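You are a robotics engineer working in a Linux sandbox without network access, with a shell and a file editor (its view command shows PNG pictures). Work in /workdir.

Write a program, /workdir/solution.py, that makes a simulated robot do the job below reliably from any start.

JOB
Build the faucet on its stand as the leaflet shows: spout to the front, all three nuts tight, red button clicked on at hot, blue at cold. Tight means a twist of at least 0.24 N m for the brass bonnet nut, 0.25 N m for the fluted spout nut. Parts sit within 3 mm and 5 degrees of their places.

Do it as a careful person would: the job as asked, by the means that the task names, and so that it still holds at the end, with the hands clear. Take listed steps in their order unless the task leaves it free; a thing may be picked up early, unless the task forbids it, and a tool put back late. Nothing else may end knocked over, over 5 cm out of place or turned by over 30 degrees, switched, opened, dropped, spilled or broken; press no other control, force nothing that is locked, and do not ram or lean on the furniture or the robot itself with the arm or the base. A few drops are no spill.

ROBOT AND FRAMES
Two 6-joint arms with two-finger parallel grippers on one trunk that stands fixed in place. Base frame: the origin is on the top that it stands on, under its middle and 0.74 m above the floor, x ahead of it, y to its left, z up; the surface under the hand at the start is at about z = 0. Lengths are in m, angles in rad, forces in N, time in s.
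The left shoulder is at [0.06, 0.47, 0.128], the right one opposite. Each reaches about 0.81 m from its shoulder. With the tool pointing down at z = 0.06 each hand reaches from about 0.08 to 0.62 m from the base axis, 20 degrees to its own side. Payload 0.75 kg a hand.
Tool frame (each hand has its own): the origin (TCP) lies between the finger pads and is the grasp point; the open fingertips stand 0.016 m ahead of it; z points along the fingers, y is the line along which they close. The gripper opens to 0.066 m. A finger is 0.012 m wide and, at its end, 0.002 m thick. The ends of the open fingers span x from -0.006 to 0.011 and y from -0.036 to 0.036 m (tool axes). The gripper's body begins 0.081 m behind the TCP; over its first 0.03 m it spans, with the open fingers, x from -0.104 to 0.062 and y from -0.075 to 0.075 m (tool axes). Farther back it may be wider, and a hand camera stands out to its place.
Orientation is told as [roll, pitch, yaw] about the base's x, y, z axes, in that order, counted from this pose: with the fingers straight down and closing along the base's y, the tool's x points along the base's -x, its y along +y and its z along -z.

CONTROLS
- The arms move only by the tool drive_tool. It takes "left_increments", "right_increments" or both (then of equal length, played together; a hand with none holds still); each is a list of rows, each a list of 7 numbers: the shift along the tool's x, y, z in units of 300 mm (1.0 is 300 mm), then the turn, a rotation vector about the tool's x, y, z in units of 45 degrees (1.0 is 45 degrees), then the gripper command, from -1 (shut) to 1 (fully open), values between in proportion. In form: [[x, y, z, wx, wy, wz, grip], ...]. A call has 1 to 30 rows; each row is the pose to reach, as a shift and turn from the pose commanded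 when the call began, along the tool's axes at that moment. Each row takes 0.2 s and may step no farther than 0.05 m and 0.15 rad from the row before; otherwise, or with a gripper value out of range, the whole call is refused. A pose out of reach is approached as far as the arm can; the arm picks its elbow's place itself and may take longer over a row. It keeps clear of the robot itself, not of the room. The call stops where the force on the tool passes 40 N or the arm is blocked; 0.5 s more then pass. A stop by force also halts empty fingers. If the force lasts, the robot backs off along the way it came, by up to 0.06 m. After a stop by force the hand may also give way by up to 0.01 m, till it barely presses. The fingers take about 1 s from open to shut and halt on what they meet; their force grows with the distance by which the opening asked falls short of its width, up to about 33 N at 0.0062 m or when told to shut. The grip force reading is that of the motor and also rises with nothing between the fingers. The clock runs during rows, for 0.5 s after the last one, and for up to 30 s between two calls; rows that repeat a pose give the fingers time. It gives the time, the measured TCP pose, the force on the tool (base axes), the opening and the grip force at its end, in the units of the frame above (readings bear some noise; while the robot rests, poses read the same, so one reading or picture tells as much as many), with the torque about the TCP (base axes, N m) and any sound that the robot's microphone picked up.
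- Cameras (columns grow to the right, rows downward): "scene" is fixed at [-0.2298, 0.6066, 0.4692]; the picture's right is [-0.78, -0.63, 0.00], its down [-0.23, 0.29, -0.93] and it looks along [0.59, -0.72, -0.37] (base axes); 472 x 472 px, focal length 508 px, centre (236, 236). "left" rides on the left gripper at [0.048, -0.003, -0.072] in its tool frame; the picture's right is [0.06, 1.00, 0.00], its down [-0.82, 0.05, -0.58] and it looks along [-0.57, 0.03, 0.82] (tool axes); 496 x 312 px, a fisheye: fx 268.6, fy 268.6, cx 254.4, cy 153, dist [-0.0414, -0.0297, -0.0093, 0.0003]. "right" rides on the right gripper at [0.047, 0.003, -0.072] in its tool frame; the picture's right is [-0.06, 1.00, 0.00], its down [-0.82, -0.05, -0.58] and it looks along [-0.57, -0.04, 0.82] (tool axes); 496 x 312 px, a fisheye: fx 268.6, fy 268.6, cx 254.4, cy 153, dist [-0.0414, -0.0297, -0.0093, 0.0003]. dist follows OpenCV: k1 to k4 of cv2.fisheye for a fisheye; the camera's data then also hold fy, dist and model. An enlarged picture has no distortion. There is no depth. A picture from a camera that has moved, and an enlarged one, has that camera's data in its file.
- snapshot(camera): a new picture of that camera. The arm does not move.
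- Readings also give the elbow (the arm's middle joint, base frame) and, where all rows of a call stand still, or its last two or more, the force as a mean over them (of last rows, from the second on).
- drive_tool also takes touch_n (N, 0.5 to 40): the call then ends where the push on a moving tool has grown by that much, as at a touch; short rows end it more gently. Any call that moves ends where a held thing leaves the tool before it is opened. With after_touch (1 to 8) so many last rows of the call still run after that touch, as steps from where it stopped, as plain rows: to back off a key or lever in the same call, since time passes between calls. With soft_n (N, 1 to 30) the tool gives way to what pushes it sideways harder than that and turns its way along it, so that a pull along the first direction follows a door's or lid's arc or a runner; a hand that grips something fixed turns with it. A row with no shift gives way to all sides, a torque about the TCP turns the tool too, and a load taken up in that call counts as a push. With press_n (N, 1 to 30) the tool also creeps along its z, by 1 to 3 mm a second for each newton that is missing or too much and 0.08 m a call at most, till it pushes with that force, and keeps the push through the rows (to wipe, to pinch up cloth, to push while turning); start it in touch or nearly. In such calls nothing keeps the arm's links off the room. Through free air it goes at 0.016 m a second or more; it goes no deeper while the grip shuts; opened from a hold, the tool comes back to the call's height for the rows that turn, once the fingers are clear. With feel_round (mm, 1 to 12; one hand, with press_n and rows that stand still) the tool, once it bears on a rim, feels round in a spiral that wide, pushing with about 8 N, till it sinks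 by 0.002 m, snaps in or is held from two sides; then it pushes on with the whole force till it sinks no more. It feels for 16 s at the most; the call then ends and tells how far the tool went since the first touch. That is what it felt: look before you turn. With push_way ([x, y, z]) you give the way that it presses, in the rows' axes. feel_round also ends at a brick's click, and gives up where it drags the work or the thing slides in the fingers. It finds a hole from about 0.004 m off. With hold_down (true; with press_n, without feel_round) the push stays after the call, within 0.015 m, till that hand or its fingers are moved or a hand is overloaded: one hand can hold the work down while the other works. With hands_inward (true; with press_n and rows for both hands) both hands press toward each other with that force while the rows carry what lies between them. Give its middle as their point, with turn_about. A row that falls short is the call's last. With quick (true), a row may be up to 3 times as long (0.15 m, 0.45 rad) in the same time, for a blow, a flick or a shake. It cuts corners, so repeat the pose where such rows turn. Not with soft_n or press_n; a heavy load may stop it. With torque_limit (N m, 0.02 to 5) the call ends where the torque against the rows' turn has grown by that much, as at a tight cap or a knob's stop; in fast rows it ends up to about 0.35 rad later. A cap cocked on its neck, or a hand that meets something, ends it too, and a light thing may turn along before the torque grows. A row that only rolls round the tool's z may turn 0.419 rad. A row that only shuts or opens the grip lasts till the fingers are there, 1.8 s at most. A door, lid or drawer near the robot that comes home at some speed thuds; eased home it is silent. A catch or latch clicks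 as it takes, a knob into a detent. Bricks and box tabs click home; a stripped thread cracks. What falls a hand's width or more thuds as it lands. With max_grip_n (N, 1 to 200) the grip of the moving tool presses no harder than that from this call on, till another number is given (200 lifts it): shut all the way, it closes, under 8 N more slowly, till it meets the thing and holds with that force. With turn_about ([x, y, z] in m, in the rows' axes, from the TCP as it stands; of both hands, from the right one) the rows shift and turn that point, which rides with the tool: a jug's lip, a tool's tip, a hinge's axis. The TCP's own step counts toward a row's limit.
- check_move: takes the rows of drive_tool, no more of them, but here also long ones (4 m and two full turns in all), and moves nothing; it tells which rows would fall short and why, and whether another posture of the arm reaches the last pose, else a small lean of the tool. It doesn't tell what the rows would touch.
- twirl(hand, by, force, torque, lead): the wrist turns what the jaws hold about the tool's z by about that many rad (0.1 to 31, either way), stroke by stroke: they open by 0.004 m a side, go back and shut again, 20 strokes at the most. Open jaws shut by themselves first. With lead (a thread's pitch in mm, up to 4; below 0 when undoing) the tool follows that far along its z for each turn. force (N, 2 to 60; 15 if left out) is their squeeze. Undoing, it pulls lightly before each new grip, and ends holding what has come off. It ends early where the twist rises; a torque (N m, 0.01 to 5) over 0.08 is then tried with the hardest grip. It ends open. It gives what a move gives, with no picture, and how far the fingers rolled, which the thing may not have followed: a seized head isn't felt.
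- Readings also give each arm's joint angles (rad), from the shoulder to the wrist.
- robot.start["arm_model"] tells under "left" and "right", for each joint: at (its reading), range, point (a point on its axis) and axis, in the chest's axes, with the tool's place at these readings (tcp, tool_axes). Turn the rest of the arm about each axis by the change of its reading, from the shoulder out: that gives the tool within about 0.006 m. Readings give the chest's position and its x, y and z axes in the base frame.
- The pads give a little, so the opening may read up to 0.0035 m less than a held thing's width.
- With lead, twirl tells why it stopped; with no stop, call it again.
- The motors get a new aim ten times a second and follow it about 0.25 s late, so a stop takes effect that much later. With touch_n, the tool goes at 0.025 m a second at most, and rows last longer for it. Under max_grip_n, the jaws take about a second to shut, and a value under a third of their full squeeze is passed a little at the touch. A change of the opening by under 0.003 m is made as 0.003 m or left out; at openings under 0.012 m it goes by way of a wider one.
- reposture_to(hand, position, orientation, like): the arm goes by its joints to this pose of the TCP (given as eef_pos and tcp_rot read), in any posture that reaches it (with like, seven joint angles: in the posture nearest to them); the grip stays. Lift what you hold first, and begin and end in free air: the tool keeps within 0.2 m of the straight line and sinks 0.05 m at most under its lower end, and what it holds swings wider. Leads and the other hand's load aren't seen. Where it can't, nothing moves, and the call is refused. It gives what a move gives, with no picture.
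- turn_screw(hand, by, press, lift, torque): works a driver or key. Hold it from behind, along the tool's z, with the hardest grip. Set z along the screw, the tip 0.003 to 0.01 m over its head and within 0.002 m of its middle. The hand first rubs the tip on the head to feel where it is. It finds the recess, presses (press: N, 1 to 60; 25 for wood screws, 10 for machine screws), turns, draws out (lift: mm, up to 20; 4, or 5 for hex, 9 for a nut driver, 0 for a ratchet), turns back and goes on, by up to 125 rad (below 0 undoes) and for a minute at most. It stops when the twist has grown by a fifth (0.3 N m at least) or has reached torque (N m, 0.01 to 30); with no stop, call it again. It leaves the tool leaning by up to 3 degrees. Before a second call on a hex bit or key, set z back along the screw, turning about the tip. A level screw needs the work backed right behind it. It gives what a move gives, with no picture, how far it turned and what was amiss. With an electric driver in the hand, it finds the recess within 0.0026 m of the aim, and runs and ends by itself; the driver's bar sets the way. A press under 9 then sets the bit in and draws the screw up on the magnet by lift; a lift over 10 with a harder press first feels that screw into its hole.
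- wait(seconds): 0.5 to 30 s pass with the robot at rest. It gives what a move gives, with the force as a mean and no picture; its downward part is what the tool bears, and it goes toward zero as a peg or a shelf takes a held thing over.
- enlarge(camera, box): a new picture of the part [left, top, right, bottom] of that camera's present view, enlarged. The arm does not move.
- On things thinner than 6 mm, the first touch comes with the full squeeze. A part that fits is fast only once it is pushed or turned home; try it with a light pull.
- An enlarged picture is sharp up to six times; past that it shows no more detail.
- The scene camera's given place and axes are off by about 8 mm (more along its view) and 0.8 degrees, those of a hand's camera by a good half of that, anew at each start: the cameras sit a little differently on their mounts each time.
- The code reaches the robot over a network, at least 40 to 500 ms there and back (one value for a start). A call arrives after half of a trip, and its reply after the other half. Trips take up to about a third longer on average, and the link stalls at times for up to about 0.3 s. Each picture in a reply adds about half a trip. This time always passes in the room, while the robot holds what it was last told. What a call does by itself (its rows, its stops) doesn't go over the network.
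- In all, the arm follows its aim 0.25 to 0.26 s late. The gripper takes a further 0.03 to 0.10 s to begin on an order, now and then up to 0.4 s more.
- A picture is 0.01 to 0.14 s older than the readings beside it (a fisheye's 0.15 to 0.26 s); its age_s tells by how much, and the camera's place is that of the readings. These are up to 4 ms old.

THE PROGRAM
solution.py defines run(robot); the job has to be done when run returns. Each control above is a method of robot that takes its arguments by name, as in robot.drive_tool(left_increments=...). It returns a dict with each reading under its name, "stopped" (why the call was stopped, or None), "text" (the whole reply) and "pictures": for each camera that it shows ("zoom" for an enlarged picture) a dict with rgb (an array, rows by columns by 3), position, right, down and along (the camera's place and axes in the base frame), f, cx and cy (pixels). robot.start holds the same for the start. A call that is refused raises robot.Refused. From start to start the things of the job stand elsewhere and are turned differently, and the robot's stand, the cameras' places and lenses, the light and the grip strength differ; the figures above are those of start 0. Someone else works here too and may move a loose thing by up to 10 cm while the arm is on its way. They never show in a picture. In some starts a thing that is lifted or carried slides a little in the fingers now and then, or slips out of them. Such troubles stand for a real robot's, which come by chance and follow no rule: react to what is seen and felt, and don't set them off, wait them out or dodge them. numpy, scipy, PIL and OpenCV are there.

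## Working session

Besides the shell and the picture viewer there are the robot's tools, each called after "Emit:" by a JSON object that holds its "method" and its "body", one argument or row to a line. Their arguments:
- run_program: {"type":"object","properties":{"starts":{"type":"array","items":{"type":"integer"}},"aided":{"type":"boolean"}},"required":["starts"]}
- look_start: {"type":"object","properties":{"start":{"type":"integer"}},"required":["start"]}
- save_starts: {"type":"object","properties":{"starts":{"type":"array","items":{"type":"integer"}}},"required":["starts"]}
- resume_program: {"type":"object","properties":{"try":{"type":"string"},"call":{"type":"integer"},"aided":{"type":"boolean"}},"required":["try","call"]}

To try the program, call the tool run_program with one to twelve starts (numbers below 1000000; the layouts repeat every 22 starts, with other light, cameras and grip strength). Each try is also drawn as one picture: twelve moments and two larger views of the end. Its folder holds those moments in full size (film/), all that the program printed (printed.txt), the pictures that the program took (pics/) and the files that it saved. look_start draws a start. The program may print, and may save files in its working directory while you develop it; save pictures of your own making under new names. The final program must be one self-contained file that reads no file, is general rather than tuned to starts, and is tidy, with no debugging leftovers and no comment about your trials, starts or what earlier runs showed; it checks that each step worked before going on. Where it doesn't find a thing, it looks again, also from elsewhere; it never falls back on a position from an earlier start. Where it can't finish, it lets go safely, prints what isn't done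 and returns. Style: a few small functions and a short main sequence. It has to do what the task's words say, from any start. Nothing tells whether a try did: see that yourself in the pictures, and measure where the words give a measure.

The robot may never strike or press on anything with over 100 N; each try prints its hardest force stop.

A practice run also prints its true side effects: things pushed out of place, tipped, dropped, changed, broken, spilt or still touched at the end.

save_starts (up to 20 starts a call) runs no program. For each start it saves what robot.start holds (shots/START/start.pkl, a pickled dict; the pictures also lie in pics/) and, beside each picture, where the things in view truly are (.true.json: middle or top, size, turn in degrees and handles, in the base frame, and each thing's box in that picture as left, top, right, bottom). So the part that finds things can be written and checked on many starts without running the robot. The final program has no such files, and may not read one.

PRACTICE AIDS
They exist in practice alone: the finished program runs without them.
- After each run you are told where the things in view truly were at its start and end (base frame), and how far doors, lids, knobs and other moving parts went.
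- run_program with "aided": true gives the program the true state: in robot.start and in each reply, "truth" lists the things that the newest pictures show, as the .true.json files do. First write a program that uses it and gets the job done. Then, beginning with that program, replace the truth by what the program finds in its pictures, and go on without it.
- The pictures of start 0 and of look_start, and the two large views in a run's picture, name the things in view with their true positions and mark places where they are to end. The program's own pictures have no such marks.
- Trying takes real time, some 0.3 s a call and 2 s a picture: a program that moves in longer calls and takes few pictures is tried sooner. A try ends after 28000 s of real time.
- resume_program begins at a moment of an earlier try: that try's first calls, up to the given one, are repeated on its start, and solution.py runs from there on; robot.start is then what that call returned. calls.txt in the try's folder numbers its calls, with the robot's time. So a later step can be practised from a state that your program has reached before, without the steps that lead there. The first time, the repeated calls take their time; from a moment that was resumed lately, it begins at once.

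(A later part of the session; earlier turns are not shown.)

Emit:
{"method": "run_program", "body": {
  "starts": [58,59,60,61,62,63,64,65,66,67,68,69],
  "aided": true
}}

```text
start 58: the program ran to its end; ended at 2010 s after 1250 calls; force stops 1, the hardest at 40 N; side effects: none; picture: runs/060_start58/film.png
truly, at the start (base frame, m): chrome deck plate middle [0.509, -0.08, 0.019], turned -90.0 degrees; valve cartridge middle [0.346, 0.115, 0.047], turned -90.0 degrees; fiber gasket middle [0.346, 0.172, 0.022], turned -90.0 degrees; chrome dome middle [0.416, 0.128, 0.031], turned -90.0 degrees; cross handle middle [0.417, 0.306, 0.01], turned 106.0 degrees; spout seal ring middle [0.54, -0.325, 0.022], turned -90.0 degrees; valve cartridge middle [0.346, -0.275, 0.047], turned -90.0 degrees; fiber gasket middle [0.346, -0.332, 0.022], turned -90.0 degrees; chrome dome middle [0.416, -0.288, 0.031], turned -90.0 degrees; cross handle middle [0.429, -0.378, 0.022], turned -90.0 degrees; spout seal ring middle [0.54, -0.395, 0.022], turned -90.0 degrees; swing spout middle [0.539, 0.169, 0.045], turned -180.0 degrees; spray diverter middle [0.473, -0.445, 0.018], turned 13.0 degrees; brass bonnet nut middle [0.352, 0.235, 0.023], turned -90.0 degrees; red index button middle [0.482, 0.185, 0.019], turned -90.0 degrees; brass bonnet nut middle [0.352, -0.395, 0.023], turned -90.0 degrees
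truly, at the end (base frame, m): chrome deck plate middle [0.387, -0.08, 0.049], turned -90.0 degrees; valve cartridge middle [0.388, 0.021, 0.087], turned -106.0 degrees; fiber gasket middle [0.388, 0.022, 0.079], turned -108.0 degrees; chrome dome middle [0.388, 0.021, 0.075], turned -165.0 degrees; cross handle middle [0.388, 0.021, 0.104], turned 88.0 degrees; valve cartridge middle [0.387, -0.182, 0.087], turned -75.0 degrees; fiber gasket middle [0.388, -0.181, 0.079], turned -47.0 degrees; chrome dome middle [0.388, -0.181, 0.075], turned -133.0 degrees; cross handle middle [0.387, -0.181, 0.104], turned -1.0 degrees; swing spout middle [0.311, -0.081, 0.096], turned -91.0 degrees; spray diverter middle [0.387, -0.08, 0.11], turned 150.0 degrees; brass bonnet nut middle [0.388, 0.021, 0.074], turned -173.0 degrees; red index button middle [0.388, 0.021, 0.121], turned -120.0 degrees; brass bonnet nut middle [0.387, -0.182, 0.074], turned -48.0 degrees; blue index button middle [0.387, -0.182, 0.121], turned -90.0 degrees; fluted spout nut middle [0.387, -0.08, 0.12], turned -64.0 degrees
the dome is not where it was; trying again
The faucet is built.

start 59: the program ran to its end; ended at 2771 s after 1365 calls; force stops 1, the hardest at 40 N; side effects: none; picture: runs/060_start59/film.png
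truly, at the start (base frame, m): chrome deck plate middle [0.409, -0.08, 0.019], turned -90.0 degrees; valve cartridge middle [0.246, 0.115, 0.047], turned -90.0 degrees; fiber gasket middle [0.246, 0.172, 0.022], turned -90.0 degrees; chrome dome middle [0.316, 0.128, 0.031], turned -90.0 degrees; cross handle middle [0.188, 0.171, 0.012], turned 1.0 degrees; spout seal ring middle [0.44, -0.325, 0.022], turned -90.0 degrees; valve cartridge middle [0.246, -0.275, 0.047], turned -90.0 degrees; fiber gasket middle [0.246, -0.332, 0.022], turned -90.0 degrees; chrome dome middle [0.328, -0.275, 0.031], turned -72.0 degrees; cross handle middle [0.329, -0.378, 0.022], turned -90.0 degrees; spout seal ring middle [0.44, -0.395, 0.022], turned -90.0 degrees; swing spout middle [0.439, 0.169, 0.045], turned -180.0 degrees; spray diverter middle [0.483, -0.42, 0.018], turned -102.0 degrees; brass bonnet nut middle [0.252, 0.235, 0.023], turned -90.0 degrees; red index button middle [0.367, 0.17, 0.019], turned -162.0 degrees; brass bonnet nut middle [0.235, -0.391, 0.023], turned 30.0 degrees
truly, at the end (base frame, m): chrome deck plate middle [0.29, -0.078, 0.049], turned -90.0 degrees; valve cartridge middle [0.289, 0.022, 0.087], turned -91.0 degrees; fiber gasket middle [0.289, 0.022, 0.079], turned -122.0 degrees; chrome dome middle [0.289, 0.023, 0.075], turned -90.0 degrees; cross handle middle [0.289, 0.022, 0.104], turned 0.0 degrees; spout seal ring middle [0.288, -0.079, 0.058], turned -34.0 degrees; valve cartridge middle [0.289, -0.181, 0.087], turned -91.0 degrees; fiber gasket middle [0.289, -0.181, 0.079], turned -71.0 degrees; chrome dome middle [0.289, -0.181, 0.075], turned -88.0 degrees; cross handle middle [0.288, -0.18, 0.104], turned -90.0 degrees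; spout seal ring middle [0.289, -0.08, 0.104], turned -70.0 degrees; swing spout middle [0.213, -0.08, 0.096], turned -90.0 degrees; spray diverter middle [0.289, -0.079, 0.11], turned -17.0 degrees; brass bonnet nut middle [0.289, 0.022, 0.074], turned -156.0 degrees; red index button middle [0.289, 0.022, 0.121], turned -103.0 degrees; brass bonnet nut middle [0.288, -0.181, 0.074], turned 73.0 degrees
the bonnet nut is not where it was; trying again
the left hand was stopped: stopped in row 7 (left hand): the held thing left the tool; the commanded pose is now the measured one; trying again
The faucet is built.

start 60: the program ran to its end; ended at 2275 s after 1421 calls; force stops 1, the hardest at 40 N; side effects: none; picture: runs/060_start60/film.png
truly, at the start (base frame, m): chrome deck plate middle [0.509, -0.08, 0.019], turned -90.0 degrees; valve cartridge middle [0.346, 0.115, 0.047], turned -90.0 degrees; fiber gasket middle [0.346, 0.172, 0.022], turned -90.0 degrees; chrome dome middle [0.416, 0.128, 0.031], turned -90.0 degrees; cross handle middle [0.429, 0.218, 0.022], turned -90.0 degrees; spout seal ring middle [0.54, -0.325, 0.022], turned -90.0 degrees; valve cartridge middle [0.346, -0.275, 0.047], turned -90.0 degrees; fiber gasket middle [0.346, -0.332, 0.022], turned -90.0 degrees; chrome dome middle [0.416, -0.288, 0.031], turned -90.0 degrees; cross handle middle [0.46, -0.399, 0.022], turned 74.0 degrees; spout seal ring middle [0.54, -0.395, 0.022], turned -90.0 degrees; swing spout middle [0.539, 0.169, 0.045], turned -180.0 degrees; spray diverter middle [0.484, -0.33, 0.03], turned -90.0 degrees; brass bonnet nut middle [0.352, 0.235, 0.023], turned -90.0 degrees; red index button middle [0.482, 0.185, 0.019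], turned -90.0 degrees; brass bonnet nut middle [0.352, -0.395, 0.023], turned -90.0 degrees
truly, at the end (base frame, m): chrome deck plate middle [0.388, -0.081, 0.049], turned -90.0 degrees; valve cartridge middle [0.388, 0.021, 0.087], turned -106.0 degrees; fiber gasket middle [0.388, 0.02, 0.079], turned -106.0 degrees; chrome dome middle [0.388, 0.02, 0.075], turned -150.0 degrees; cross handle middle [0.388, 0.02, 0.104], turned -91.0 degrees; spout seal ring middle [0.388, -0.081, 0.058], turned -41.0 degrees; valve cartridge middle [0.388, -0.182, 0.087], turned -75.0 degrees; fiber gasket middle [0.389, -0.182, 0.079], turned -47.0 degrees; chrome dome middle [0.388, -0.181, 0.075], turned 0.0 degrees; cross handle middle [0.388, -0.182, 0.104], turned 93.0 degrees; spout seal ring middle [0.389, -0.081, 0.104], turned -55.0 degrees; swing spout middle [0.312, -0.08, 0.096], turned -91.0 degrees; spray diverter middle [0.387, -0.081, 0.11], turned -60.0 degrees; brass bonnet nut middle [0.388, 0.021, 0.074], turned 149.0 degrees; red index button middle [0.388, 0.021, 0.121], turned -120.0 degrees; brass bonnet nut middle [0.388, -0.182, 0.074], turned -65.0 degrees
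the right hand was stopped: stopped in row 2 (right hand): the held thing left the tool; the commanded pose is now the measured one; trying again
the seal ring is not in the fingers; trying again
The faucet is built.

start 61: the program ran to its end; ended at 1985 s after 1224 calls; force stops 0; side effects: none; picture: runs/060_start61/film.png
truly, at the start (base frame, m): chrome deck plate middle [0.409, -0.08, 0.019], turned -90.0 degrees; valve cartridge middle [0.246, 0.115, 0.047], turned -90.0 degrees; fiber gasket middle [0.246, 0.172, 0.022], turned -90.0 degrees; chrome dome middle [0.316, 0.128, 0.031], turned -90.0 degrees; cross handle middle [0.171, 0.206, 0.01], turned -68.0 degrees; spout seal ring middle [0.44, -0.325, 0.022], turned -90.0 degrees; valve cartridge middle [0.246, -0.275, 0.047], turned -90.0 degrees; fiber gasket middle [0.246, -0.332, 0.022], turned -90.0 degrees; chrome dome middle [0.316, -0.288, 0.031], turned -90.0 degrees; cross handle middle [0.329, -0.378, 0.022], turned -90.0 degrees; spout seal ring middle [0.44, -0.395, 0.022], turned -90.0 degrees; swing spout middle [0.439, 0.169, 0.045], turned -180.0 degrees; spray diverter middle [0.384, -0.33, 0.03], turned -90.0 degrees; brass bonnet nut middle [0.252, 0.235, 0.023], turned -90.0 degrees; red index button middle [0.382, 0.185, 0.019], turned -90.0 degrees; brass bonnet nut middle [0.252, -0.395, 0.023], turned -90.0 degrees
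truly, at the end (base frame, m): chrome deck plate middle [0.289, -0.078, 0.049], turned -90.0 degrees; valve cartridge middle [0.289, 0.022, 0.087], turned -90.0 degrees; fiber gasket middle [0.289, 0.022, 0.079], turned -89.0 degrees; chrome dome middle [0.288, 0.021, 0.075], turned -90.0 degrees; cross handle middle [0.288, 0.021, 0.104], turned -90.0 degrees; spout seal ring middle [0.289, -0.08, 0.058], turned -64.0 degrees; valve cartridge middle [0.289, -0.181, 0.087], turned -91.0 degrees; fiber gasket middle [0.289, -0.18, 0.079], turned -47.0 degrees; chrome dome middle [0.289, -0.18, 0.075], turned -150.0 degrees; cross handle middle [0.289, -0.18, 0.104], turned 0.0 degrees; spout seal ring middle [0.289, -0.08, 0.104], turned -47.0 degrees; swing spout middle [0.212, -0.081, 0.096], turned -89.0 degrees; spray diverter middle [0.289, -0.079, 0.11], turned -60.0 degrees; brass bonnet nut middle [0.288, 0.022, 0.074], turned -169.0 degrees; red index button middle [0.288, 0.022, 0.121], turned -121.0 degrees; brass bonnet nut middle [0.288, -0.181, 0.074], turned -49.0 degrees
The faucet is built.

start 62: the program ran to its end; ended at 2082 s after 1291 calls; force stops 0; side effects: none; picture: runs/060_start62/film.png
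truly, at the start (base frame, m): chrome deck plate middle [0.409, -0.08, 0.019], turned -90.0 degrees; valve cartridge middle [0.246, 0.115, 0.047], turned -90.0 degrees; fiber gasket middle [0.246, 0.172, 0.022], turned -90.0 degrees; chrome dome middle [0.316, 0.128, 0.031], turned -90.0 degrees; cross handle middle [0.15, 0.133, 0.01], turned 147.0 degrees; spout seal ring middle [0.44, -0.325, 0.022], turned -90.0 degrees; valve cartridge middle [0.246, -0.275, 0.047], turned -90.0 degrees; fiber gasket middle [0.246, -0.332, 0.022], turned -90.0 degrees; chrome dome middle [0.316, -0.288, 0.031], turned -90.0 degrees; cross handle middle [0.329, -0.395, 0.022], turned -130.0 degrees; spout seal ring middle [0.44, -0.395, 0.022], turned -90.0 degrees; swing spout middle [0.439, 0.169, 0.045], turned -180.0 degrees; spray diverter middle [0.416, -0.442, 0.018], turned 42.0 degrees; brass bonnet nut middle [0.244, 0.239, 0.023], turned -39.0 degrees; red index button middle [0.382, 0.185, 0.019], turned -90.0 degrees; brass bonnet nut middle [0.252, -0.395, 0.023], turned -90.0 degrees
truly, at the end (base frame, m): chrome deck plate middle [0.289, -0.079, 0.049], turned -90.0 degrees; valve cartridge middle [0.289, 0.023, 0.087], turned -85.0 degrees; fiber gasket middle [0.289, 0.023, 0.079], turned -45.0 degrees; chrome dome middle [0.289, 0.022, 0.075], turned -150.0 degrees; cross handle middle [0.288, 0.023, 0.104], turned 180.0 degrees; spout seal ring middle [0.289, -0.08, 0.058], turned -63.0 degrees; valve cartridge middle [0.288, -0.181, 0.087], turned -91.0 degrees; fiber gasket middle [0.288, -0.18, 0.079], turned -46.0 degrees; chrome dome middle [0.288, -0.182, 0.075], turned -135.0 degrees; cross handle middle [0.288, -0.18, 0.104], turned 180.0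 degrees; spout seal ring middle [0.289, -0.08, 0.104], turned -72.0 degrees; swing spout middle [0.212, -0.077, 0.096], turned -92.0 degrees; spray diverter middle [0.288, -0.08, 0.11], turned 106.0 degrees; brass bonnet nut middle [0.288, 0.022, 0.074], turned -53.0 degrees; red index button middle [0.288, 0.022, 0.121], turned -151.0 degrees; blue index button middle [0.288, -0.181, 0.121], turned 150.0 degrees
the cartridge is not in the fingers; trying again
The faucet is built.

start 63: the program ran to its end; ended at 1935 s after 1260 calls; force stops 0; side effects: none; picture: runs/060_start63/film.png
truly, at the start (base frame, m): chrome deck plate middle [0.409, -0.08, 0.019], turned -90.0 degrees; valve cartridge middle [0.246, 0.115, 0.047], turned -90.0 degrees; fiber gasket middle [0.246, 0.172, 0.022], turned -90.0 degrees; chrome dome middle [0.301, 0.144, 0.031], turned -14.0 degrees; cross handle middle [0.329, 0.218, 0.022], turned -90.0 degrees; spout seal ring middle [0.44, -0.325, 0.022], turned -90.0 degrees; valve cartridge middle [0.246, -0.275, 0.047], turned -90.0 degrees; fiber gasket middle [0.246, -0.332, 0.022], turned -90.0 degrees; chrome dome middle [0.316, -0.288, 0.031], turned -90.0 degrees; cross handle middle [0.308, -0.406, 0.022], turned 97.0 degrees; spout seal ring middle [0.44, -0.395, 0.022], turned -90.0 degrees; swing spout middle [0.439, 0.169, 0.045], turned -180.0 degrees; spray diverter middle [0.384, -0.33, 0.03], turned -90.0 degrees; brass bonnet nut middle [0.252, 0.235, 0.023], turned -90.0 degrees; red index button middle [0.382, 0.185, 0.019], turned -90.0 degrees; brass bonnet nut middle [0.236, -0.379, 0.023], turned 15.0 degrees
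truly, at the end (base frame, m): chrome deck plate middle [0.29, -0.08, 0.049], turned -90.0 degrees; valve cartridge middle [0.289, 0.022, 0.087], turned -90.0 degrees; fiber gasket middle [0.29, 0.023, 0.079], turned -86.0 degrees; chrome dome middle [0.29, 0.022, 0.075], turned -74.0 degrees; cross handle middle [0.289, 0.022, 0.104], turned -90.0 degrees; spout seal ring middle [0.29, -0.08, 0.058], turned -33.0 degrees; valve cartridge middle [0.289, -0.18, 0.087], turned -91.0 degrees; fiber gasket middle [0.289, -0.18, 0.079], turned -91.0 degrees; chrome dome middle [0.288, -0.18, 0.075], turned -136.0 degrees; cross handle middle [0.289, -0.18, 0.104], turned 90.0 degrees; spout seal ring middle [0.289, -0.08, 0.104], turned -42.0 degrees; swing spout middle [0.213, -0.08, 0.096], turned -90.0 degrees; spray diverter middle [0.289, -0.079, 0.11], turned -55.0 degrees; brass bonnet nut middle [0.289, 0.023, 0.074], turned -157.0 degrees; red index button middle [0.289, 0.023, 0.121], turned -120.0 degrees; brass bonnet nut middle [0.289, -0.181, 0.074], turned -48.0 degrees
The faucet is built.

start 64: the program ran to its end; ended at 2198 s after 1390 calls; force stops 1, the hardest at 40 N; side effects: none; picture: runs/060_start64/film.png
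truly, at the start (base frame, m): chrome deck plate middle [0.509, -0.08, 0.019], turned -90.0 degrees; valve cartridge middle [0.346, 0.115, 0.047], turned -90.0 degrees; fiber gasket middle [0.346, 0.172, 0.022], turned -90.0 degrees; chrome dome middle [0.416, 0.128, 0.031], turned -90.0 degrees; cross handle middle [0.429, 0.218, 0.022], turned -90.0 degrees; spout seal ring middle [0.54, -0.325, 0.022], turned -90.0 degrees; valve cartridge middle [0.346, -0.275, 0.047], turned -90.0 degrees; fiber gasket middle [0.346, -0.332, 0.022], turned -90.0 degrees; chrome dome middle [0.416, -0.288, 0.031], turned -90.0 degrees; cross handle middle [0.429, -0.378, 0.022], turned -90.0 degrees; spout seal ring middle [0.54, -0.395, 0.022], turned -90.0 degrees; swing spout middle [0.539, 0.169, 0.045], turned -180.0 degrees; spray diverter middle [0.499, -0.352, 0.03], turned -34.0 degrees; brass bonnet nut middle [0.352, 0.235, 0.023], turned -90.0 degrees; red index button middle [0.482, 0.185, 0.019], turned -90.0 degrees; brass bonnet nut middle [0.353, -0.378, 0.023], turned -13.0 degrees
truly, at the end (base frame, m): chrome deck plate middle [0.389, -0.08, 0.049], turned -90.0 degrees; valve cartridge middle [0.388, 0.022, 0.087], turned -106.0 degrees; fiber gasket middle [0.388, 0.021, 0.079], turned -106.0 degrees; chrome dome middle [0.389, 0.021, 0.075], turned -165.0 degrees; cross handle middle [0.388, 0.021, 0.104], turned -91.0 degrees; spout seal ring middle [0.388, -0.081, 0.058], turned -39.0 degrees; valve cartridge middle [0.388, -0.182, 0.087], turned -75.0 degrees; fiber gasket middle [0.388, -0.182, 0.079], turned -115.0 degrees; chrome dome middle [0.388, -0.181, 0.075], turned -150.0 degrees; cross handle middle [0.387, -0.182, 0.104], turned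 1.0 degrees; spout seal ring middle [0.389, -0.081, 0.104], turned -58.0 degrees; swing spout middle [0.312, -0.081, 0.096], turned -90.0 degrees; spray diverter middle [0.388, -0.08, 0.11], turned 3.0 degrees; brass bonnet nut middle [0.388, 0.022, 0.074], turned -168.0 degrees; red index button middle [0.388, 0.022, 0.121], turned -120.0 degrees; brass bonnet nut middle [0.388, -0.182, 0.074], turned -4.0 degrees
the seal ring is not in the fingers; trying again
the right hand was stopped: stopped in row 7 (right hand): the held thing left the tool; the commanded pose is now the measured one; trying again
The faucet is built.

start 65: the program ran to its end; ended at 2670 s after 1547 calls; force stops 4, the hardest at 40 N; side effects: none; picture: runs/060_start65/film.png
truly, at the start (base frame, m): chrome deck plate middle [0.509, -0.08, 0.019], turned -90.0 degrees; valve cartridge middle [0.346, 0.115, 0.047], turned -90.0 degrees; fiber gasket middle [0.346, 0.172, 0.022], turned -90.0 degrees; chrome dome middle [0.416, 0.128, 0.031], turned -90.0 degrees; cross handle middle [0.428, 0.257, 0.022], turned 53.0 degrees; spout seal ring middle [0.54, -0.325, 0.022], turned -90.0 degrees; valve cartridge middle [0.346, -0.275, 0.047], turned -90.0 degrees; fiber gasket middle [0.346, -0.332, 0.022], turned -90.0 degrees; chrome dome middle [0.428, -0.297, 0.031], turned -125.0 degrees; cross handle middle [0.435, -0.417, 0.022], turned 93.0 degrees; spout seal ring middle [0.54, -0.395, 0.022], turned -90.0 degrees; swing spout middle [0.539, 0.169, 0.045], turned -180.0 degrees; spray diverter middle [0.494, -0.381, 0.03], turned -161.0 degrees; brass bonnet nut middle [0.352, 0.235, 0.023], turned -90.0 degrees; red index button middle [0.482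, 0.185, 0.019], turned -90.0 degrees; brass bonnet nut middle [0.341, -0.402, 0.023], turned -24.0 degrees
truly, at the end (base frame, m): chrome deck plate middle [0.388, -0.079, 0.049], turned -90.0 degrees; valve cartridge middle [0.386, 0.023, 0.087], turned -105.0 degrees; fiber gasket middle [0.386, 0.023, 0.079], turned -105.0 degrees; chrome dome middle [0.387, 0.024, 0.075], turned -120.0 degrees; cross handle middle [0.386, 0.022, 0.104], turned -1.0 degrees; spout seal ring middle [0.386, -0.079, 0.058], turned -79.0 degrees; valve cartridge middle [0.387, -0.18, 0.087], turned -75.0 degrees; fiber gasket middle [0.388, -0.18, 0.079], turned -45.0 degrees; chrome dome middle [0.387, -0.18, 0.075], turned -170.0 degrees; cross handle middle [0.388, -0.18, 0.104], turned -180.0 degrees; spout seal ring middle [0.387, -0.079, 0.104], turned -57.0 degrees; swing spout middle [0.31, -0.08, 0.096], turned -90.0 degrees; brass bonnet nut middle [0.386, 0.023, 0.074], turned 144.0 degrees; red index button middle [0.386, 0.023, 0.121], turned -120.0 degrees; brass bonnet nut middle [0.387, -0.18, 0.074], turned 11.0 degrees; blue index button middle [0.387, -0.18, 0.121], turned -93.0 degrees
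the bonnet nut is not where it was; trying again
the right hand was stopped: stopped in row 7 (right hand): the held thing left the tool; the commanded pose is now the measured one; trying again
a nut jams; trying again
the fingers missed the bonnet nut; trying again
the seal ring is not in the fingers; trying again
The faucet is built.

start 66: the program ran to its end; ended at 2048 s after 1253 calls; force stops 0; side effects: none; picture: runs/060_start66/film.png
truly, at the start (base frame, m): chrome deck plate middle [0.409, -0.08, 0.019], turned -90.0 degrees; valve cartridge middle [0.246, 0.115, 0.047], turned -90.0 degrees; fiber gasket middle [0.246, 0.172, 0.022], turned -90.0 degrees; chrome dome middle [0.316, 0.128, 0.031], turned -90.0 degrees; cross handle middle [0.329, 0.218, 0.022], turned -90.0 degrees; spout seal ring middle [0.44, -0.325, 0.022], turned -90.0 degrees; valve cartridge middle [0.246, -0.275, 0.047], turned -90.0 degrees; fiber gasket middle [0.246, -0.332, 0.022], turned -90.0 degrees; chrome dome middle [0.316, -0.288, 0.031], turned -90.0 degrees; cross handle middle [0.329, -0.378, 0.022], turned -90.0 degrees; spout seal ring middle [0.44, -0.395, 0.022], turned -90.0 degrees; swing spout middle [0.439, 0.169, 0.045], turned -180.0 degrees; spray diverter middle [0.384, -0.33, 0.03], turned -90.0 degrees; brass bonnet nut middle [0.252, 0.246, 0.023], turned -22.0 degrees; red index button middle [0.382, 0.185, 0.019], turned -90.0 degrees; brass bonnet nut middle [0.252, -0.395, 0.023], turned -90.0 degrees
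truly, at the end (base frame, m): chrome deck plate middle [0.289, -0.08, 0.049], turned -90.0 degrees; valve cartridge middle [0.289, 0.022, 0.087], turned -90.0 degrees; fiber gasket middle [0.289, 0.021, 0.079], turned -91.0 degrees; chrome dome middle [0.289, 0.021, 0.075], turned -90.0 degrees; cross handle middle [0.289, 0.022, 0.104], turned 180.0 degrees; spout seal ring middle [0.289, -0.08, 0.058], turned -66.0 degrees; valve cartridge middle [0.289, -0.181, 0.087], turned -76.0 degrees; chrome dome middle [0.288, -0.181, 0.075], turned -135.0 degrees; cross handle middle [0.288, -0.182, 0.104], turned 0.0 degrees; spout seal ring middle [0.289, -0.081, 0.104], turned -46.0 degrees; swing spout middle [0.212, -0.081, 0.096], turned -90.0 degrees; spray diverter middle [0.288, -0.08, 0.11], turned -60.0 degrees; brass bonnet nut middle [0.288, 0.022, 0.074], turned -91.0 degrees; red index button middle [0.288, 0.022, 0.121], turned -149.0 degrees; blue index button middle [0.288, -0.182, 0.121], turned 165.0 degrees; fluted spout nut middle [0.288, -0.08, 0.12], turned -34.0 degrees
The faucet is built.

start 67: the program ran to its end; ended at 2802 s after 1476 calls; force stops 1, the hardest at 40 N; side effects: none; picture: runs/060_start67/film.png
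truly, at the start (base frame, m): chrome deck plate middle [0.409, -0.08, 0.019], turned -90.0 degrees; valve cartridge middle [0.246, 0.115, 0.047], turned -90.0 degrees; fiber gasket middle [0.246, 0.172, 0.022], turned -90.0 degrees; chrome dome middle [0.316, 0.128, 0.031], turned -90.0 degrees; cross handle middle [0.185, 0.241, 0.012], turned 115.0 degrees; spout seal ring middle [0.44, -0.325, 0.022], turned -90.0 degrees; valve cartridge middle [0.246, -0.275, 0.047], turned -90.0 degrees; fiber gasket middle [0.246, -0.332, 0.022], turned -90.0 degrees; chrome dome middle [0.316, -0.288, 0.031], turned -90.0 degrees; cross handle middle [0.329, -0.378, 0.022], turned -90.0 degrees; spout seal ring middle [0.44, -0.395, 0.022], turned -90.0 degrees; swing spout middle [0.439, 0.169, 0.045], turned -180.0 degrees; spray diverter middle [0.382, -0.391, 0.03], turned 60.0 degrees; brass bonnet nut middle [0.252, 0.235, 0.023], turned -90.0 degrees; red index button middle [0.389, 0.179, 0.019], turned 138.0 degrees; brass bonnet nut middle [0.252, -0.395, 0.023], turned -90.0 degrees
truly, at the end (base frame, m): chrome deck plate middle [0.287, -0.076, 0.049], turned -89.0 degrees; valve cartridge middle [0.285, 0.025, 0.087], turned -90.0 degrees; fiber gasket middle [0.286, 0.025, 0.079], turned -89.0 degrees; chrome dome middle [0.286, 0.025, 0.075], turned -90.0 degrees; cross handle middle [0.285, 0.025, 0.104], turned 91.0 degrees; spout seal ring middle [0.287, -0.076, 0.058], turned -34.0 degrees; valve cartridge middle [0.288, -0.177, 0.087], turned -90.0 degrees; fiber gasket middle [0.289, -0.177, 0.079], turned -47.0 degrees; chrome dome middle [0.287, -0.177, 0.075], turned -136.0 degrees; cross handle middle [0.288, -0.177, 0.104], turned -91.0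 degrees; spout seal ring middle [0.287, -0.076, 0.104], turned -46.0 degrees; swing spout middle [0.211, -0.077, 0.096], turned -90.0 degrees; spray diverter middle [0.286, -0.076, 0.11], turned 104.0 degrees; brass bonnet nut middle [0.285, 0.026, 0.074], turned -169.0 degrees; red index button middle [0.285, 0.026, 0.121], turned 139.0 degrees; brass bonnet nut middle [0.288, -0.177, 0.074], turned -71.0 degrees
the left hand was stopped: stopped in row 7 (left hand): the force on the tool passed its limit at 40 N (the readings are from after the stop); the commanded pose is now the measured one; trying again
the right hand was stopped: stopped in row 2 (right hand): the held thing left the tool; the commanded pose is now the measured one; trying again
something keeps the fingers from the handle; trying again
The faucet is built.

start 68: the program ran to its end; ended at 2542 s after 1565 calls; force stops 1, the hardest at 40 N; side effects: none; picture: runs/060_start68/film.png
truly, at the start (base frame, m): chrome deck plate middle [0.509, -0.08, 0.019], turned -90.0 degrees; valve cartridge middle [0.346, 0.115, 0.047], turned -90.0 degrees; fiber gasket middle [0.346, 0.172, 0.022], turned -90.0 degrees; chrome dome middle [0.416, 0.128, 0.031], turned -90.0 degrees; cross handle middle [0.277, 0.137, 0.01], turned 45.0 degrees; spout seal ring middle [0.54, -0.325, 0.022], turned -90.0 degrees; valve cartridge middle [0.346, -0.275, 0.047], turned -90.0 degrees; fiber gasket middle [0.346, -0.332, 0.022], turned -90.0 degrees; chrome dome middle [0.416, -0.288, 0.031], turned -90.0 degrees; cross handle middle [0.435, -0.404, 0.022], turned 153.0 degrees; spout seal ring middle [0.54, -0.395, 0.022], turned -90.0 degrees; swing spout middle [0.539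, 0.169, 0.045], turned -180.0 degrees; spray diverter middle [0.581, -0.4, 0.018], turned 70.0 degrees; brass bonnet nut middle [0.348, 0.242, 0.023], turned 44.0 degrees; red index button middle [0.482, 0.185, 0.019], turned -90.0 degrees; brass bonnet nut middle [0.352, -0.395, 0.023], turned -90.0 degrees
truly, at the end (base frame, m): chrome deck plate middle [0.387, -0.08, 0.049], turned -90.0 degrees; valve cartridge middle [0.388, 0.022, 0.087], turned -106.0 degrees; fiber gasket middle [0.388, 0.022, 0.079], turned -107.0 degrees; chrome dome middle [0.389, 0.021, 0.075], turned -105.0 degrees; cross handle middle [0.387, 0.022, 0.104], turned 0.0 degrees; spout seal ring middle [0.388, -0.08, 0.058], turned -63.0 degrees; valve cartridge middle [0.387, -0.182, 0.087], turned -76.0 degrees; fiber gasket middle [0.388, -0.182, 0.079], turned -46.0 degrees; chrome dome middle [0.388, -0.181, 0.075], turned -135.0 degrees; cross handle middle [0.387, -0.182, 0.104], turned 89.0 degrees; spout seal ring middle [0.388, -0.081, 0.104], turned -59.0 degrees; swing spout middle [0.311, -0.08, 0.096], turned -92.0 degrees; brass bonnet nut middle [0.387, 0.021, 0.074], turned -32.0 degrees; red index button middle [0.387, 0.021, 0.121], turned -121.0 degrees; brass bonnet nut middle [0.387, -0.182, 0.074], turned -49.0 degrees; blue index button middle [0.387, -0.182, 0.121], turned -63.0 degrees
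the seal ring is not in the fingers; trying again
the seal ring does not go home; trying again
the seal ring does not go home; trying again
the seal ring is not where it was; trying again
something keeps the fingers from the handle; trying again
The faucet is built.

start 69: the program ran to its end; ended at 1790 s after 853 calls; force stops 0; side effects: none; picture: runs/060_start69/film.png
truly, at the start (base frame, m): chrome deck plate middle [0.409, -0.08, 0.019], turned -90.0 degrees; valve cartridge middle [0.246, 0.115, 0.047], turned -90.0 degrees; fiber gasket middle [0.246, 0.172, 0.022], turned -90.0 degrees; chrome dome middle [0.316, 0.128, 0.031], turned -90.0 degrees; cross handle middle [0.174, 0.233, 0.011], turned -105.0 degrees; spout seal ring middle [0.44, -0.325, 0.022], turned -90.0 degrees; valve cartridge middle [0.246, -0.275, 0.047], turned -90.0 degrees; fiber gasket middle [0.246, -0.332, 0.022], turned -90.0 degrees; chrome dome middle [0.316, -0.288, 0.031], turned -90.0 degrees; cross handle middle [0.329, -0.378, 0.022], turned -90.0 degrees; spout seal ring middle [0.44, -0.395, 0.022], turned -90.0 degrees; swing spout middle [0.439, 0.169, 0.045], turned -180.0 degrees; spray diverter middle [0.386, -0.437, 0.018], turned -50.0 degrees; brass bonnet nut middle [0.252, 0.235, 0.023], turned -90.0 degrees; red index button middle [0.382, 0.185, 0.019], turned -90.0 degrees; brass bonnet nut middle [0.252, -0.395, 0.023], turned -90.0 degrees
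truly, at the end (base frame, m): chrome deck plate middle [0.289, -0.081, 0.049], turned -90.0 degrees; valve cartridge middle [0.289, 0.021, 0.087], turned -91.0 degrees; fiber gasket middle [0.289, 0.021, 0.079], turned -85.0 degrees; chrome dome middle [0.316, 0.128, 0.031], turned -90.0 degrees; cross handle middle [0.172, 0.233, 0.011], turned -107.0 degrees; spout seal ring middle [0.44, -0.325, 0.022], turned -90.0 degrees; valve cartridge middle [0.288, -0.181, 0.087], turned -91.0 degrees; fiber gasket middle [0.288, -0.181, 0.079], turned -46.0 degrees; chrome dome middle [0.316, -0.288, 0.031], turned -90.0 degrees; cross handle middle [0.329, -0.378, 0.022], turned -90.0 degrees; spout seal ring middle [0.44, -0.395, 0.022], turned -90.0 degrees; swing spout middle [0.438, 0.169, 0.045], turned -180.0 degrees; spray diverter middle [0.386, -0.437, 0.018], turned -50.0 degrees; brass bonnet nut middle [0.289, 0.022, 0.074], turned -171.0 degrees; red index button middle [0.382, 0.185, 0.019], turned -90.0 degrees; brass bonnet nut middle [0.288, -0.182, 0.074], turned -65.0 degrees
the diverter is not where it was; trying again
the diverter is not in the fingers; trying again
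the diverter is not in the fingers; trying again
the diverter is not in the fingers; trying again
the diverter is not in the fingers; trying again
the diverter is not in the fingers; trying again
the diverter is not where it was; trying again
Stopped: the diverter could not be fitted. Not fitted: diverter, seal ring, spout, seal ring, spout nut, dome, dome, handle, handle, red button, blue button
```

```bash
cd /workdir; for s in $(seq 58 69); do echo "-- $s $(grep END runs/060_start$s/dev.log)"; awk '/^== STEP/{s=$3} /TROUBLE|CRASH|force on the tool|wiggle|LOCATE/{print s, $0}' runs/060_start$s/dev.log | sed 's/  */ /g' | cut -c1-110; done; ./st 060_start69 7 60 190
```

```text
-- 58 == END 16:42:21
1 wiggle 1.2 [ 0.2 -0.2 8.4]
2 wiggle 1.2 [ 0.2 -0. 11.4]
3 wiggle 1.2 [ 0. 0.3 32.9]
3 #295 drive_tool: stopped in row 2 (left hand): the force on the tool passed its limit at 40 N (the readings 
4 wiggle 1.2 [-0.2 0.2 12.4]
12 TROUBLE the dome is not where it was
-- 59 == END 17:04:05
1 wiggle 1.2 [0.1 0.3 8.4]
2 wiggle 1.2 [ 0. -0.3 7.7]
2 #224 drive_tool: stopped in row 2 (left hand): the force on the tool passed its limit at 40 N (the readings 
3 wiggle 1.2 [-0.4 1.6 27.8]
4 wiggle 1.2 [-0.7 -0.4 32.5]
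5 TROUBLE the bonnet nut is not where it was
6 TROUBLE the left hand was stopped: stopped in row 7 (left hand): the held thing left the tool; the commanded
6 wiggle 1.2 [-0.5 0.1 0.1]
-- 60 == END 16:52:26
1 wiggle 1.2 [ 0.7 0.1 11.5]
2 wiggle 1.2 [ 0.5 -0.3 7.2]
2 #218 drive_tool: stopped in row 2 (left hand): the force on the tool passed its limit at 40 N (the readings 
3 wiggle 1.2 [-0.9 0.8 30.8]
4 wiggle 1.2 [ 0.5 0.6 32.8]
8 TROUBLE the right hand was stopped: stopped in row 2 (right hand): the held thing left the tool; the command
10 TROUBLE the seal ring is not in the fingers
14 wiggle 1.2 [ 0.4 -0.4 4.5]
-- 61 == END 16:45:43
1 wiggle 1.2 [0.4 0.3 7.6]
2 wiggle 1.2 [0.2 0.2 6.7]
3 wiggle 1.2 [ 0.2 0.1 32.7]
6 wiggle 1.2 [-0.4 0.1 -0.6]
7 wiggle 1.2 [ 0.8 -0.1 2.2]
7 wiggle 2.2 [0.3 0.1 2.1]
-- 62 == END 16:48:59
1 wiggle 1.2 [0.4 0.6 9.1]
2 TROUBLE the cartridge is not in the fingers
3 wiggle 1.2 [ 0.3 0.2 33.1]
4 wiggle 1.2 [ 0.4 0.5 32.6]
-- 63 == END 16:44:47
1 wiggle 1.2 [ 0.3 -0.2 12.1]
2 wiggle 1.2 [ 0.3 -0.3 8.1]
3 wiggle 1.2 [-0.2 -0.2 33.5]
4 wiggle 1.2 [ 1. 0.2 30.3]
15 wiggle 1.2 [1.4 0.6 1.6]
-- 64 == END 16:49:37
1 wiggle 1.2 [-0.1 0. 11.7]
2 wiggle 1.2 [-0.1 -0.1 7.6]
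3 wiggle 1.2 [ 0. 0.3 32.2]
3 #288 drive_tool: stopped in row 2 (left hand): the force on the tool passed its limit at 40 N (the readings 
4 wiggle 1.2 [ 0.6 0.5 31.7]
6 wiggle 1.2 [-1. 0.6 11.5]
8 TROUBLE the seal ring is not in the fingers
8 TROUBLE the right hand was stopped: stopped in row 7 (right hand): the held thing left the tool; the command
-- 65 == END 17:05:11
1 wiggle 1.2 [ 0.5 -0. 13. ]
1 #162 drive_tool: stopped in row 2 (right hand): the force on the tool passed its limit at 40 N (the readings
2 wiggle 1.2 [ 0.2 -0.4 12.6]
2 #224 drive_tool: stopped in row 2 (left hand): the force on the tool passed its limit at 40 N (the readings 
3 wiggle 1.2 [ 0.3 -0.1 33.3]
4 wiggle 1.2 [ 0.5 -0.4 25.9]
5 TROUBLE the bonnet nut is not where it was
5 TROUBLE the right hand was stopped: stopped in row 7 (right hand): the held thing left the tool; the command
6 #716 drive_tool: stopped in row 2 (left hand): the force on the tool passed its limit at 40 N (the readings 
6 TROUBLE a nut jams
6 #727 drive_tool: stopped in row 2 (left hand): the force on the tool passed its limit at 40 N (the readings 
6 TROUBLE the fingers missed the bonnet nut
8 TROUBLE the seal ring is not in the fingers
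-- 66 == END 16:48:01
1 wiggle 1.2 [-0.2 -0.5 8.9]
2 wiggle 1.2 [ 0.2 -0.3 7.9]
3 wiggle 1.2 [ 0. 0.3 16.9]
4 wiggle 1.2 [-0.1 -0.4 30.1]
5 wiggle 1.2 [-0.3 -0.7 0.6]
6 wiggle 1.2 [ 0.7 -0.8 3.4]
6 wiggle 2.2 [-0.7 -0.3 -0.5]
-- 67 == END 17:05:27
1 wiggle 1.2 [ 0.4 0.7 12. ]
2 wiggle 1.2 [ 0.3 -0.2 7.4]
3 wiggle 1.2 [ 0.3 -0.1 31.6]
4 wiggle 1.2 [ 0.7 -0.2 29. ]
7 #598 drive_tool: stopped in row 7 (left hand): the force on the tool passed its limit at 40 N (the readings 
7 TROUBLE the left hand was stopped: stopped in row 7 (left hand): the force on the tool passed its limit at 4
10 TROUBLE the right hand was stopped: stopped in row 2 (right hand): the held thing left the tool; the comman
14 TROUBLE something keeps the fingers from the handle
-- 68 == END 17:00:27
1 wiggle 1.2 [ 0.7 0.2 12.1]
2 wiggle 1.2 [-0.4 -0.3 6.4]
3 wiggle 1.2 [ 0.2 1. 30.2]
3 #300 drive_tool: stopped in row 2 (left hand): the force on the tool passed its limit at 40 N (the readings 
4 wiggle 1.2 [ 0.1 -0.2 21.1]
6 wiggle 1.2 [ 0.4 -0.9 3.8]
6 wiggle 2.2 [-0.9 -0.7 -0.1]
8 TROUBLE the seal ring is not in the fingers
8 TROUBLE the seal ring does not go home
8 TROUBLE the seal ring does not go home
10 TROUBLE the seal ring is not where it was
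14 TROUBLE something keeps the fingers from the handle
-- 69 == END 16:57:15
1 wiggle 1.2 [-0. 0.5 7.4]
2 wiggle 1.2 [0.2 0.1 8.2]
3 wiggle 1.2 [ 0.8 -0.4 22.1]
5 wiggle 1.2 [-0.6 -0.5 1.1]
6 wiggle 1.2 [ 0.3 -0.1 -0.3]
7 TROUBLE the diverter is not where it was
7 TROUBLE the diverter is not in the fingers
7 TROUBLE the diverter is not in the fingers
7 TROUBLE the diverter is not in the fingers
7 TROUBLE the diverter is not in the fingers
7 TROUBLE the diverter is not in the fingers
7 TROUBLE the diverter is not where it was
== STEP 7 diverter y=0 call 578 t=1057 16:12:38 cpu 38 rss 426
 plan diverter right 13.7 (96.7 -386.9 33.9 h-90 l14) -> (-3.6 -6.2 137.5 h60 l45)
 restate [-0.1 -0.5 1.3 -0.1 0.2 -0. ] [0.2 -1.5 4. ]
 pre diverter k029 (97.3 -352.7 6.6 y6 t58.6) moved [1.3 3.3 0. 5.3] c 0.09 TRUE d[-2.1 11. 2. ] z0 y40 t0 slide [0.1 0. ]
 TROUBLE the diverter is not where it was
 plan diverter right 13.7 (98.7 -386.9 33.9 h-90 l14) -> (-3.6 -6.2 137.5 h60 l45)
 pre diverter k044 (99.4 -352.1 6.6 y-12 t58.6) moved [1.4 3.9 -0. -12.1] c 0.11 TRUE d[0.4 10.2 2. ] z0 y40 t0 slide [0.9 0.3]
 settle 0.6/-0.6
 settle 0.8/-0.4
 reach [-0.3 -0.7 -0.4 0.1 0. -0.1] [0.8 -0.4 4.1]
 shut [-0.4 -1.1 -1.7] w 0.0 f 25.5
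 TROUBLE the diverter is not in the fingers
 plan diverter right 13.7 (98.7 -386.9 33.9 h-90 l14) -> (-3.6 -6.2 137.5 h60 l45)
 pre diverter k059 (98.0 -352.3 6.6 y5 t58.6) moved [-0. 3.7 0. 4.6] c 0.10 TRUE d[-2.5 10.5 2. ] z0 y40 t0 slide [0.8 0.3]
 settle 1.0/-0.2
 settle 1.4/-0.4
 reach [-1.4 -0.4 -0.4 0.1 0. -0. ] [1.9 0.9 5.3]
 shut [-1.7 0. -1.9] w 0.0 f 25.9
 TROUBLE the diverter is not in the fingers
 plan diverter right 13.7 (98.7 -386.9 33.9 h-90 l14) -> (-3.6 -6.2 137.5 h60 l45)
 pre diverter k074 (98.7 -352.1 6.6 y-4 t58.6) moved [0.7 3.9 0. -4.9] c 0.09 TRUE d[-0.7 10.4 2. ] z0 y40 t0 slide [0.7 0.3]
 settle 0.9/-0.6
 settle 0.5/-0.7
 reach [-0.1 -0.5 -0.7 -0.1 -0.1 0.2] [1.6 -0.2 6. ]
 shut [-0.8 -0.5 -2.1] w 0.0 f 25.6
 TROUBLE the diverter is not in the fingers
 plan diverter right 13.7 (98.7 -386.9 33.9 h-90 l14) -> (-3.6 -6.2 137.5 h60 l45)
 pre diverter k089 (99.0 -352.1 6.6 y-2 t58.6) moved [1. 3.9 0. -2.5] c 0.09 TRUE d[-1.7 10.5 2. ] z0 y40 t0 slide [0.9 0.4]
 settle 0.9/-0.3
 settle 0.9/-0.1
 reach [-0.8 0.3 -0.1 0.1 0.3 -0.1] [1.7 -0.1 5.9]
 shut [-0.7 0. -1.9] w 0.0 f 25.6
 TROUBLE the diverter is not in the fingers
 plan diverter right 13.7 (98.7 -386.9 33.9 h-90 l14) -> (-3.6 -6.2 137.5 h60 l45)
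 pre diverter k104 (98.2 -352.1 6.6 y-8 t58.6) moved [0.2 3.9 -0. -8. ] c 0.10 TRUE d[0.6 10.4 2. ] z0 y40 t0 slide [0.4 0.3]
 settle 0.2/-0.6
 settle 0.7/-0.2
 reach [-0.4 -0.6 -0.2 -0.2 -0. 0.1] [1.7 -0.2 4.5]
 shut [-1.5 -0.3 -1.3] w 0.0 f 25.5
 TROUBLE the diverter is not in the fingers
 plan diverter right 13.7 (98.7 -386.9 33.9 h-90 l14) -> (-3.6 -6.2 137.5 h60 l45)
 pre diverter k119 (99.0 -352.5 6.6 y-2 t58.6) moved [1. 3.5 -0. -2.6] c 0.09 TRUE d[-1.6 10.8 2. ] z0 y40 t0 slide [0.7 0.3]
 TROUBLE the diverter is not where it was
```

```bash
cd /workdir; grep 'found diverter' runs/060_start69/dev.log | head -6; ./mo 3 420 060_start69:029+,044r,003r; grep -h 'found diverter' runs/060_start*/dev.log | cut -c1-70 | head -40
```

```text
   found diverter 0.31 (96.0 -356.0 0.0 y0 t0.0) 
   found diverter 0.31 (98.0 -356.0 0.0 y0 t0.0) 
   found diverter 0.31 (98.0 -356.0 0.0 y0 t0.0) 
   found diverter 0.30 (98.0 -356.0 0.0 y0 t0.0) 
   found diverter 0.32 (98.0 -356.0 0.0 y0 t0.0) 
   found diverter 0.30 (98.0 -356.0 0.0 y0 t0.0) 
   found diverter 0.33 (84.0 -366.0 0.0 y0 t0.0) 
   found diverter 0.26 (194.0 -340.0 0.0 y0 t0.0) 
   found diverter 0.26 (194.0 -340.0 0.0 y0 t0.0) 
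   found diverter 0.29 (194.0 -340.0 0.0 y0 t0.0) 
   found diverter 0.15 (186.0 -338.0 6.5 y-20 t90.0) SPARE
   found diverter 0.40 (96.0 -250.0 12.0 y0 t0.0) 
   found diverter 0.39 (96.0 -250.0 12.0 y0 t0.0) 
   found diverter 0.31 (126.0 -362.0 0.0 y0 t0.0) 
   found diverter 0.31 (126.0 -362.0 0.0 y0 t0.0) 
   found diverter 0.41 (96.0 -250.0 12.0 y0 t0.0) 
   found diverter 0.44 (110.0 -272.0 12.0 y0 t0.0) 
   found diverter 0.39 (104.0 -300.0 12.0 y0 t0.0) 
   found diverter 0.41 (104.0 -302.0 12.0 y0 t0.0) 
   found diverter 0.40 (106.0 -302.0 12.0 y0 t0.0) 
   found diverter 0.39 (96.0 -250.0 12.0 y0 t0.0) 
   found diverter 0.45 (92.0 -310.0 12.0 y0 t0.0) 
   found diverter 0.18 (90.0 -308.0 18.5 y-20 t90.0) SPARE
   found diverter 0.48 (90.0 -316.0 12.0 y0 t0.0) 
   found diverter 0.17 (84.0 -314.0 18.5 y-20 t90.0) SPARE
   found diverter 0.26 (192.0 -320.0 0.0 y0 t0.0) 
   found diverter 0.31 (96.0 -356.0 0.0 y0 t0.0) 
   found diverter 0.31 (98.0 -356.0 0.0 y0 t0.0) 
   found diverter 0.31 (98.0 -356.0 0.0 y0 t0.0) 
   found diverter 0.30 (98.0 -356.0 0.0 y0 t0.0) 
   found diverter 0.32 (98.0 -356.0 0.0 y0 t0.0) 
   found diverter 0.30 (98.0 -356.0 0.0 y0 t0.0) 
   found diverter 0.31 (98.0 -356.0 0.0 y0 t0.0) 
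```

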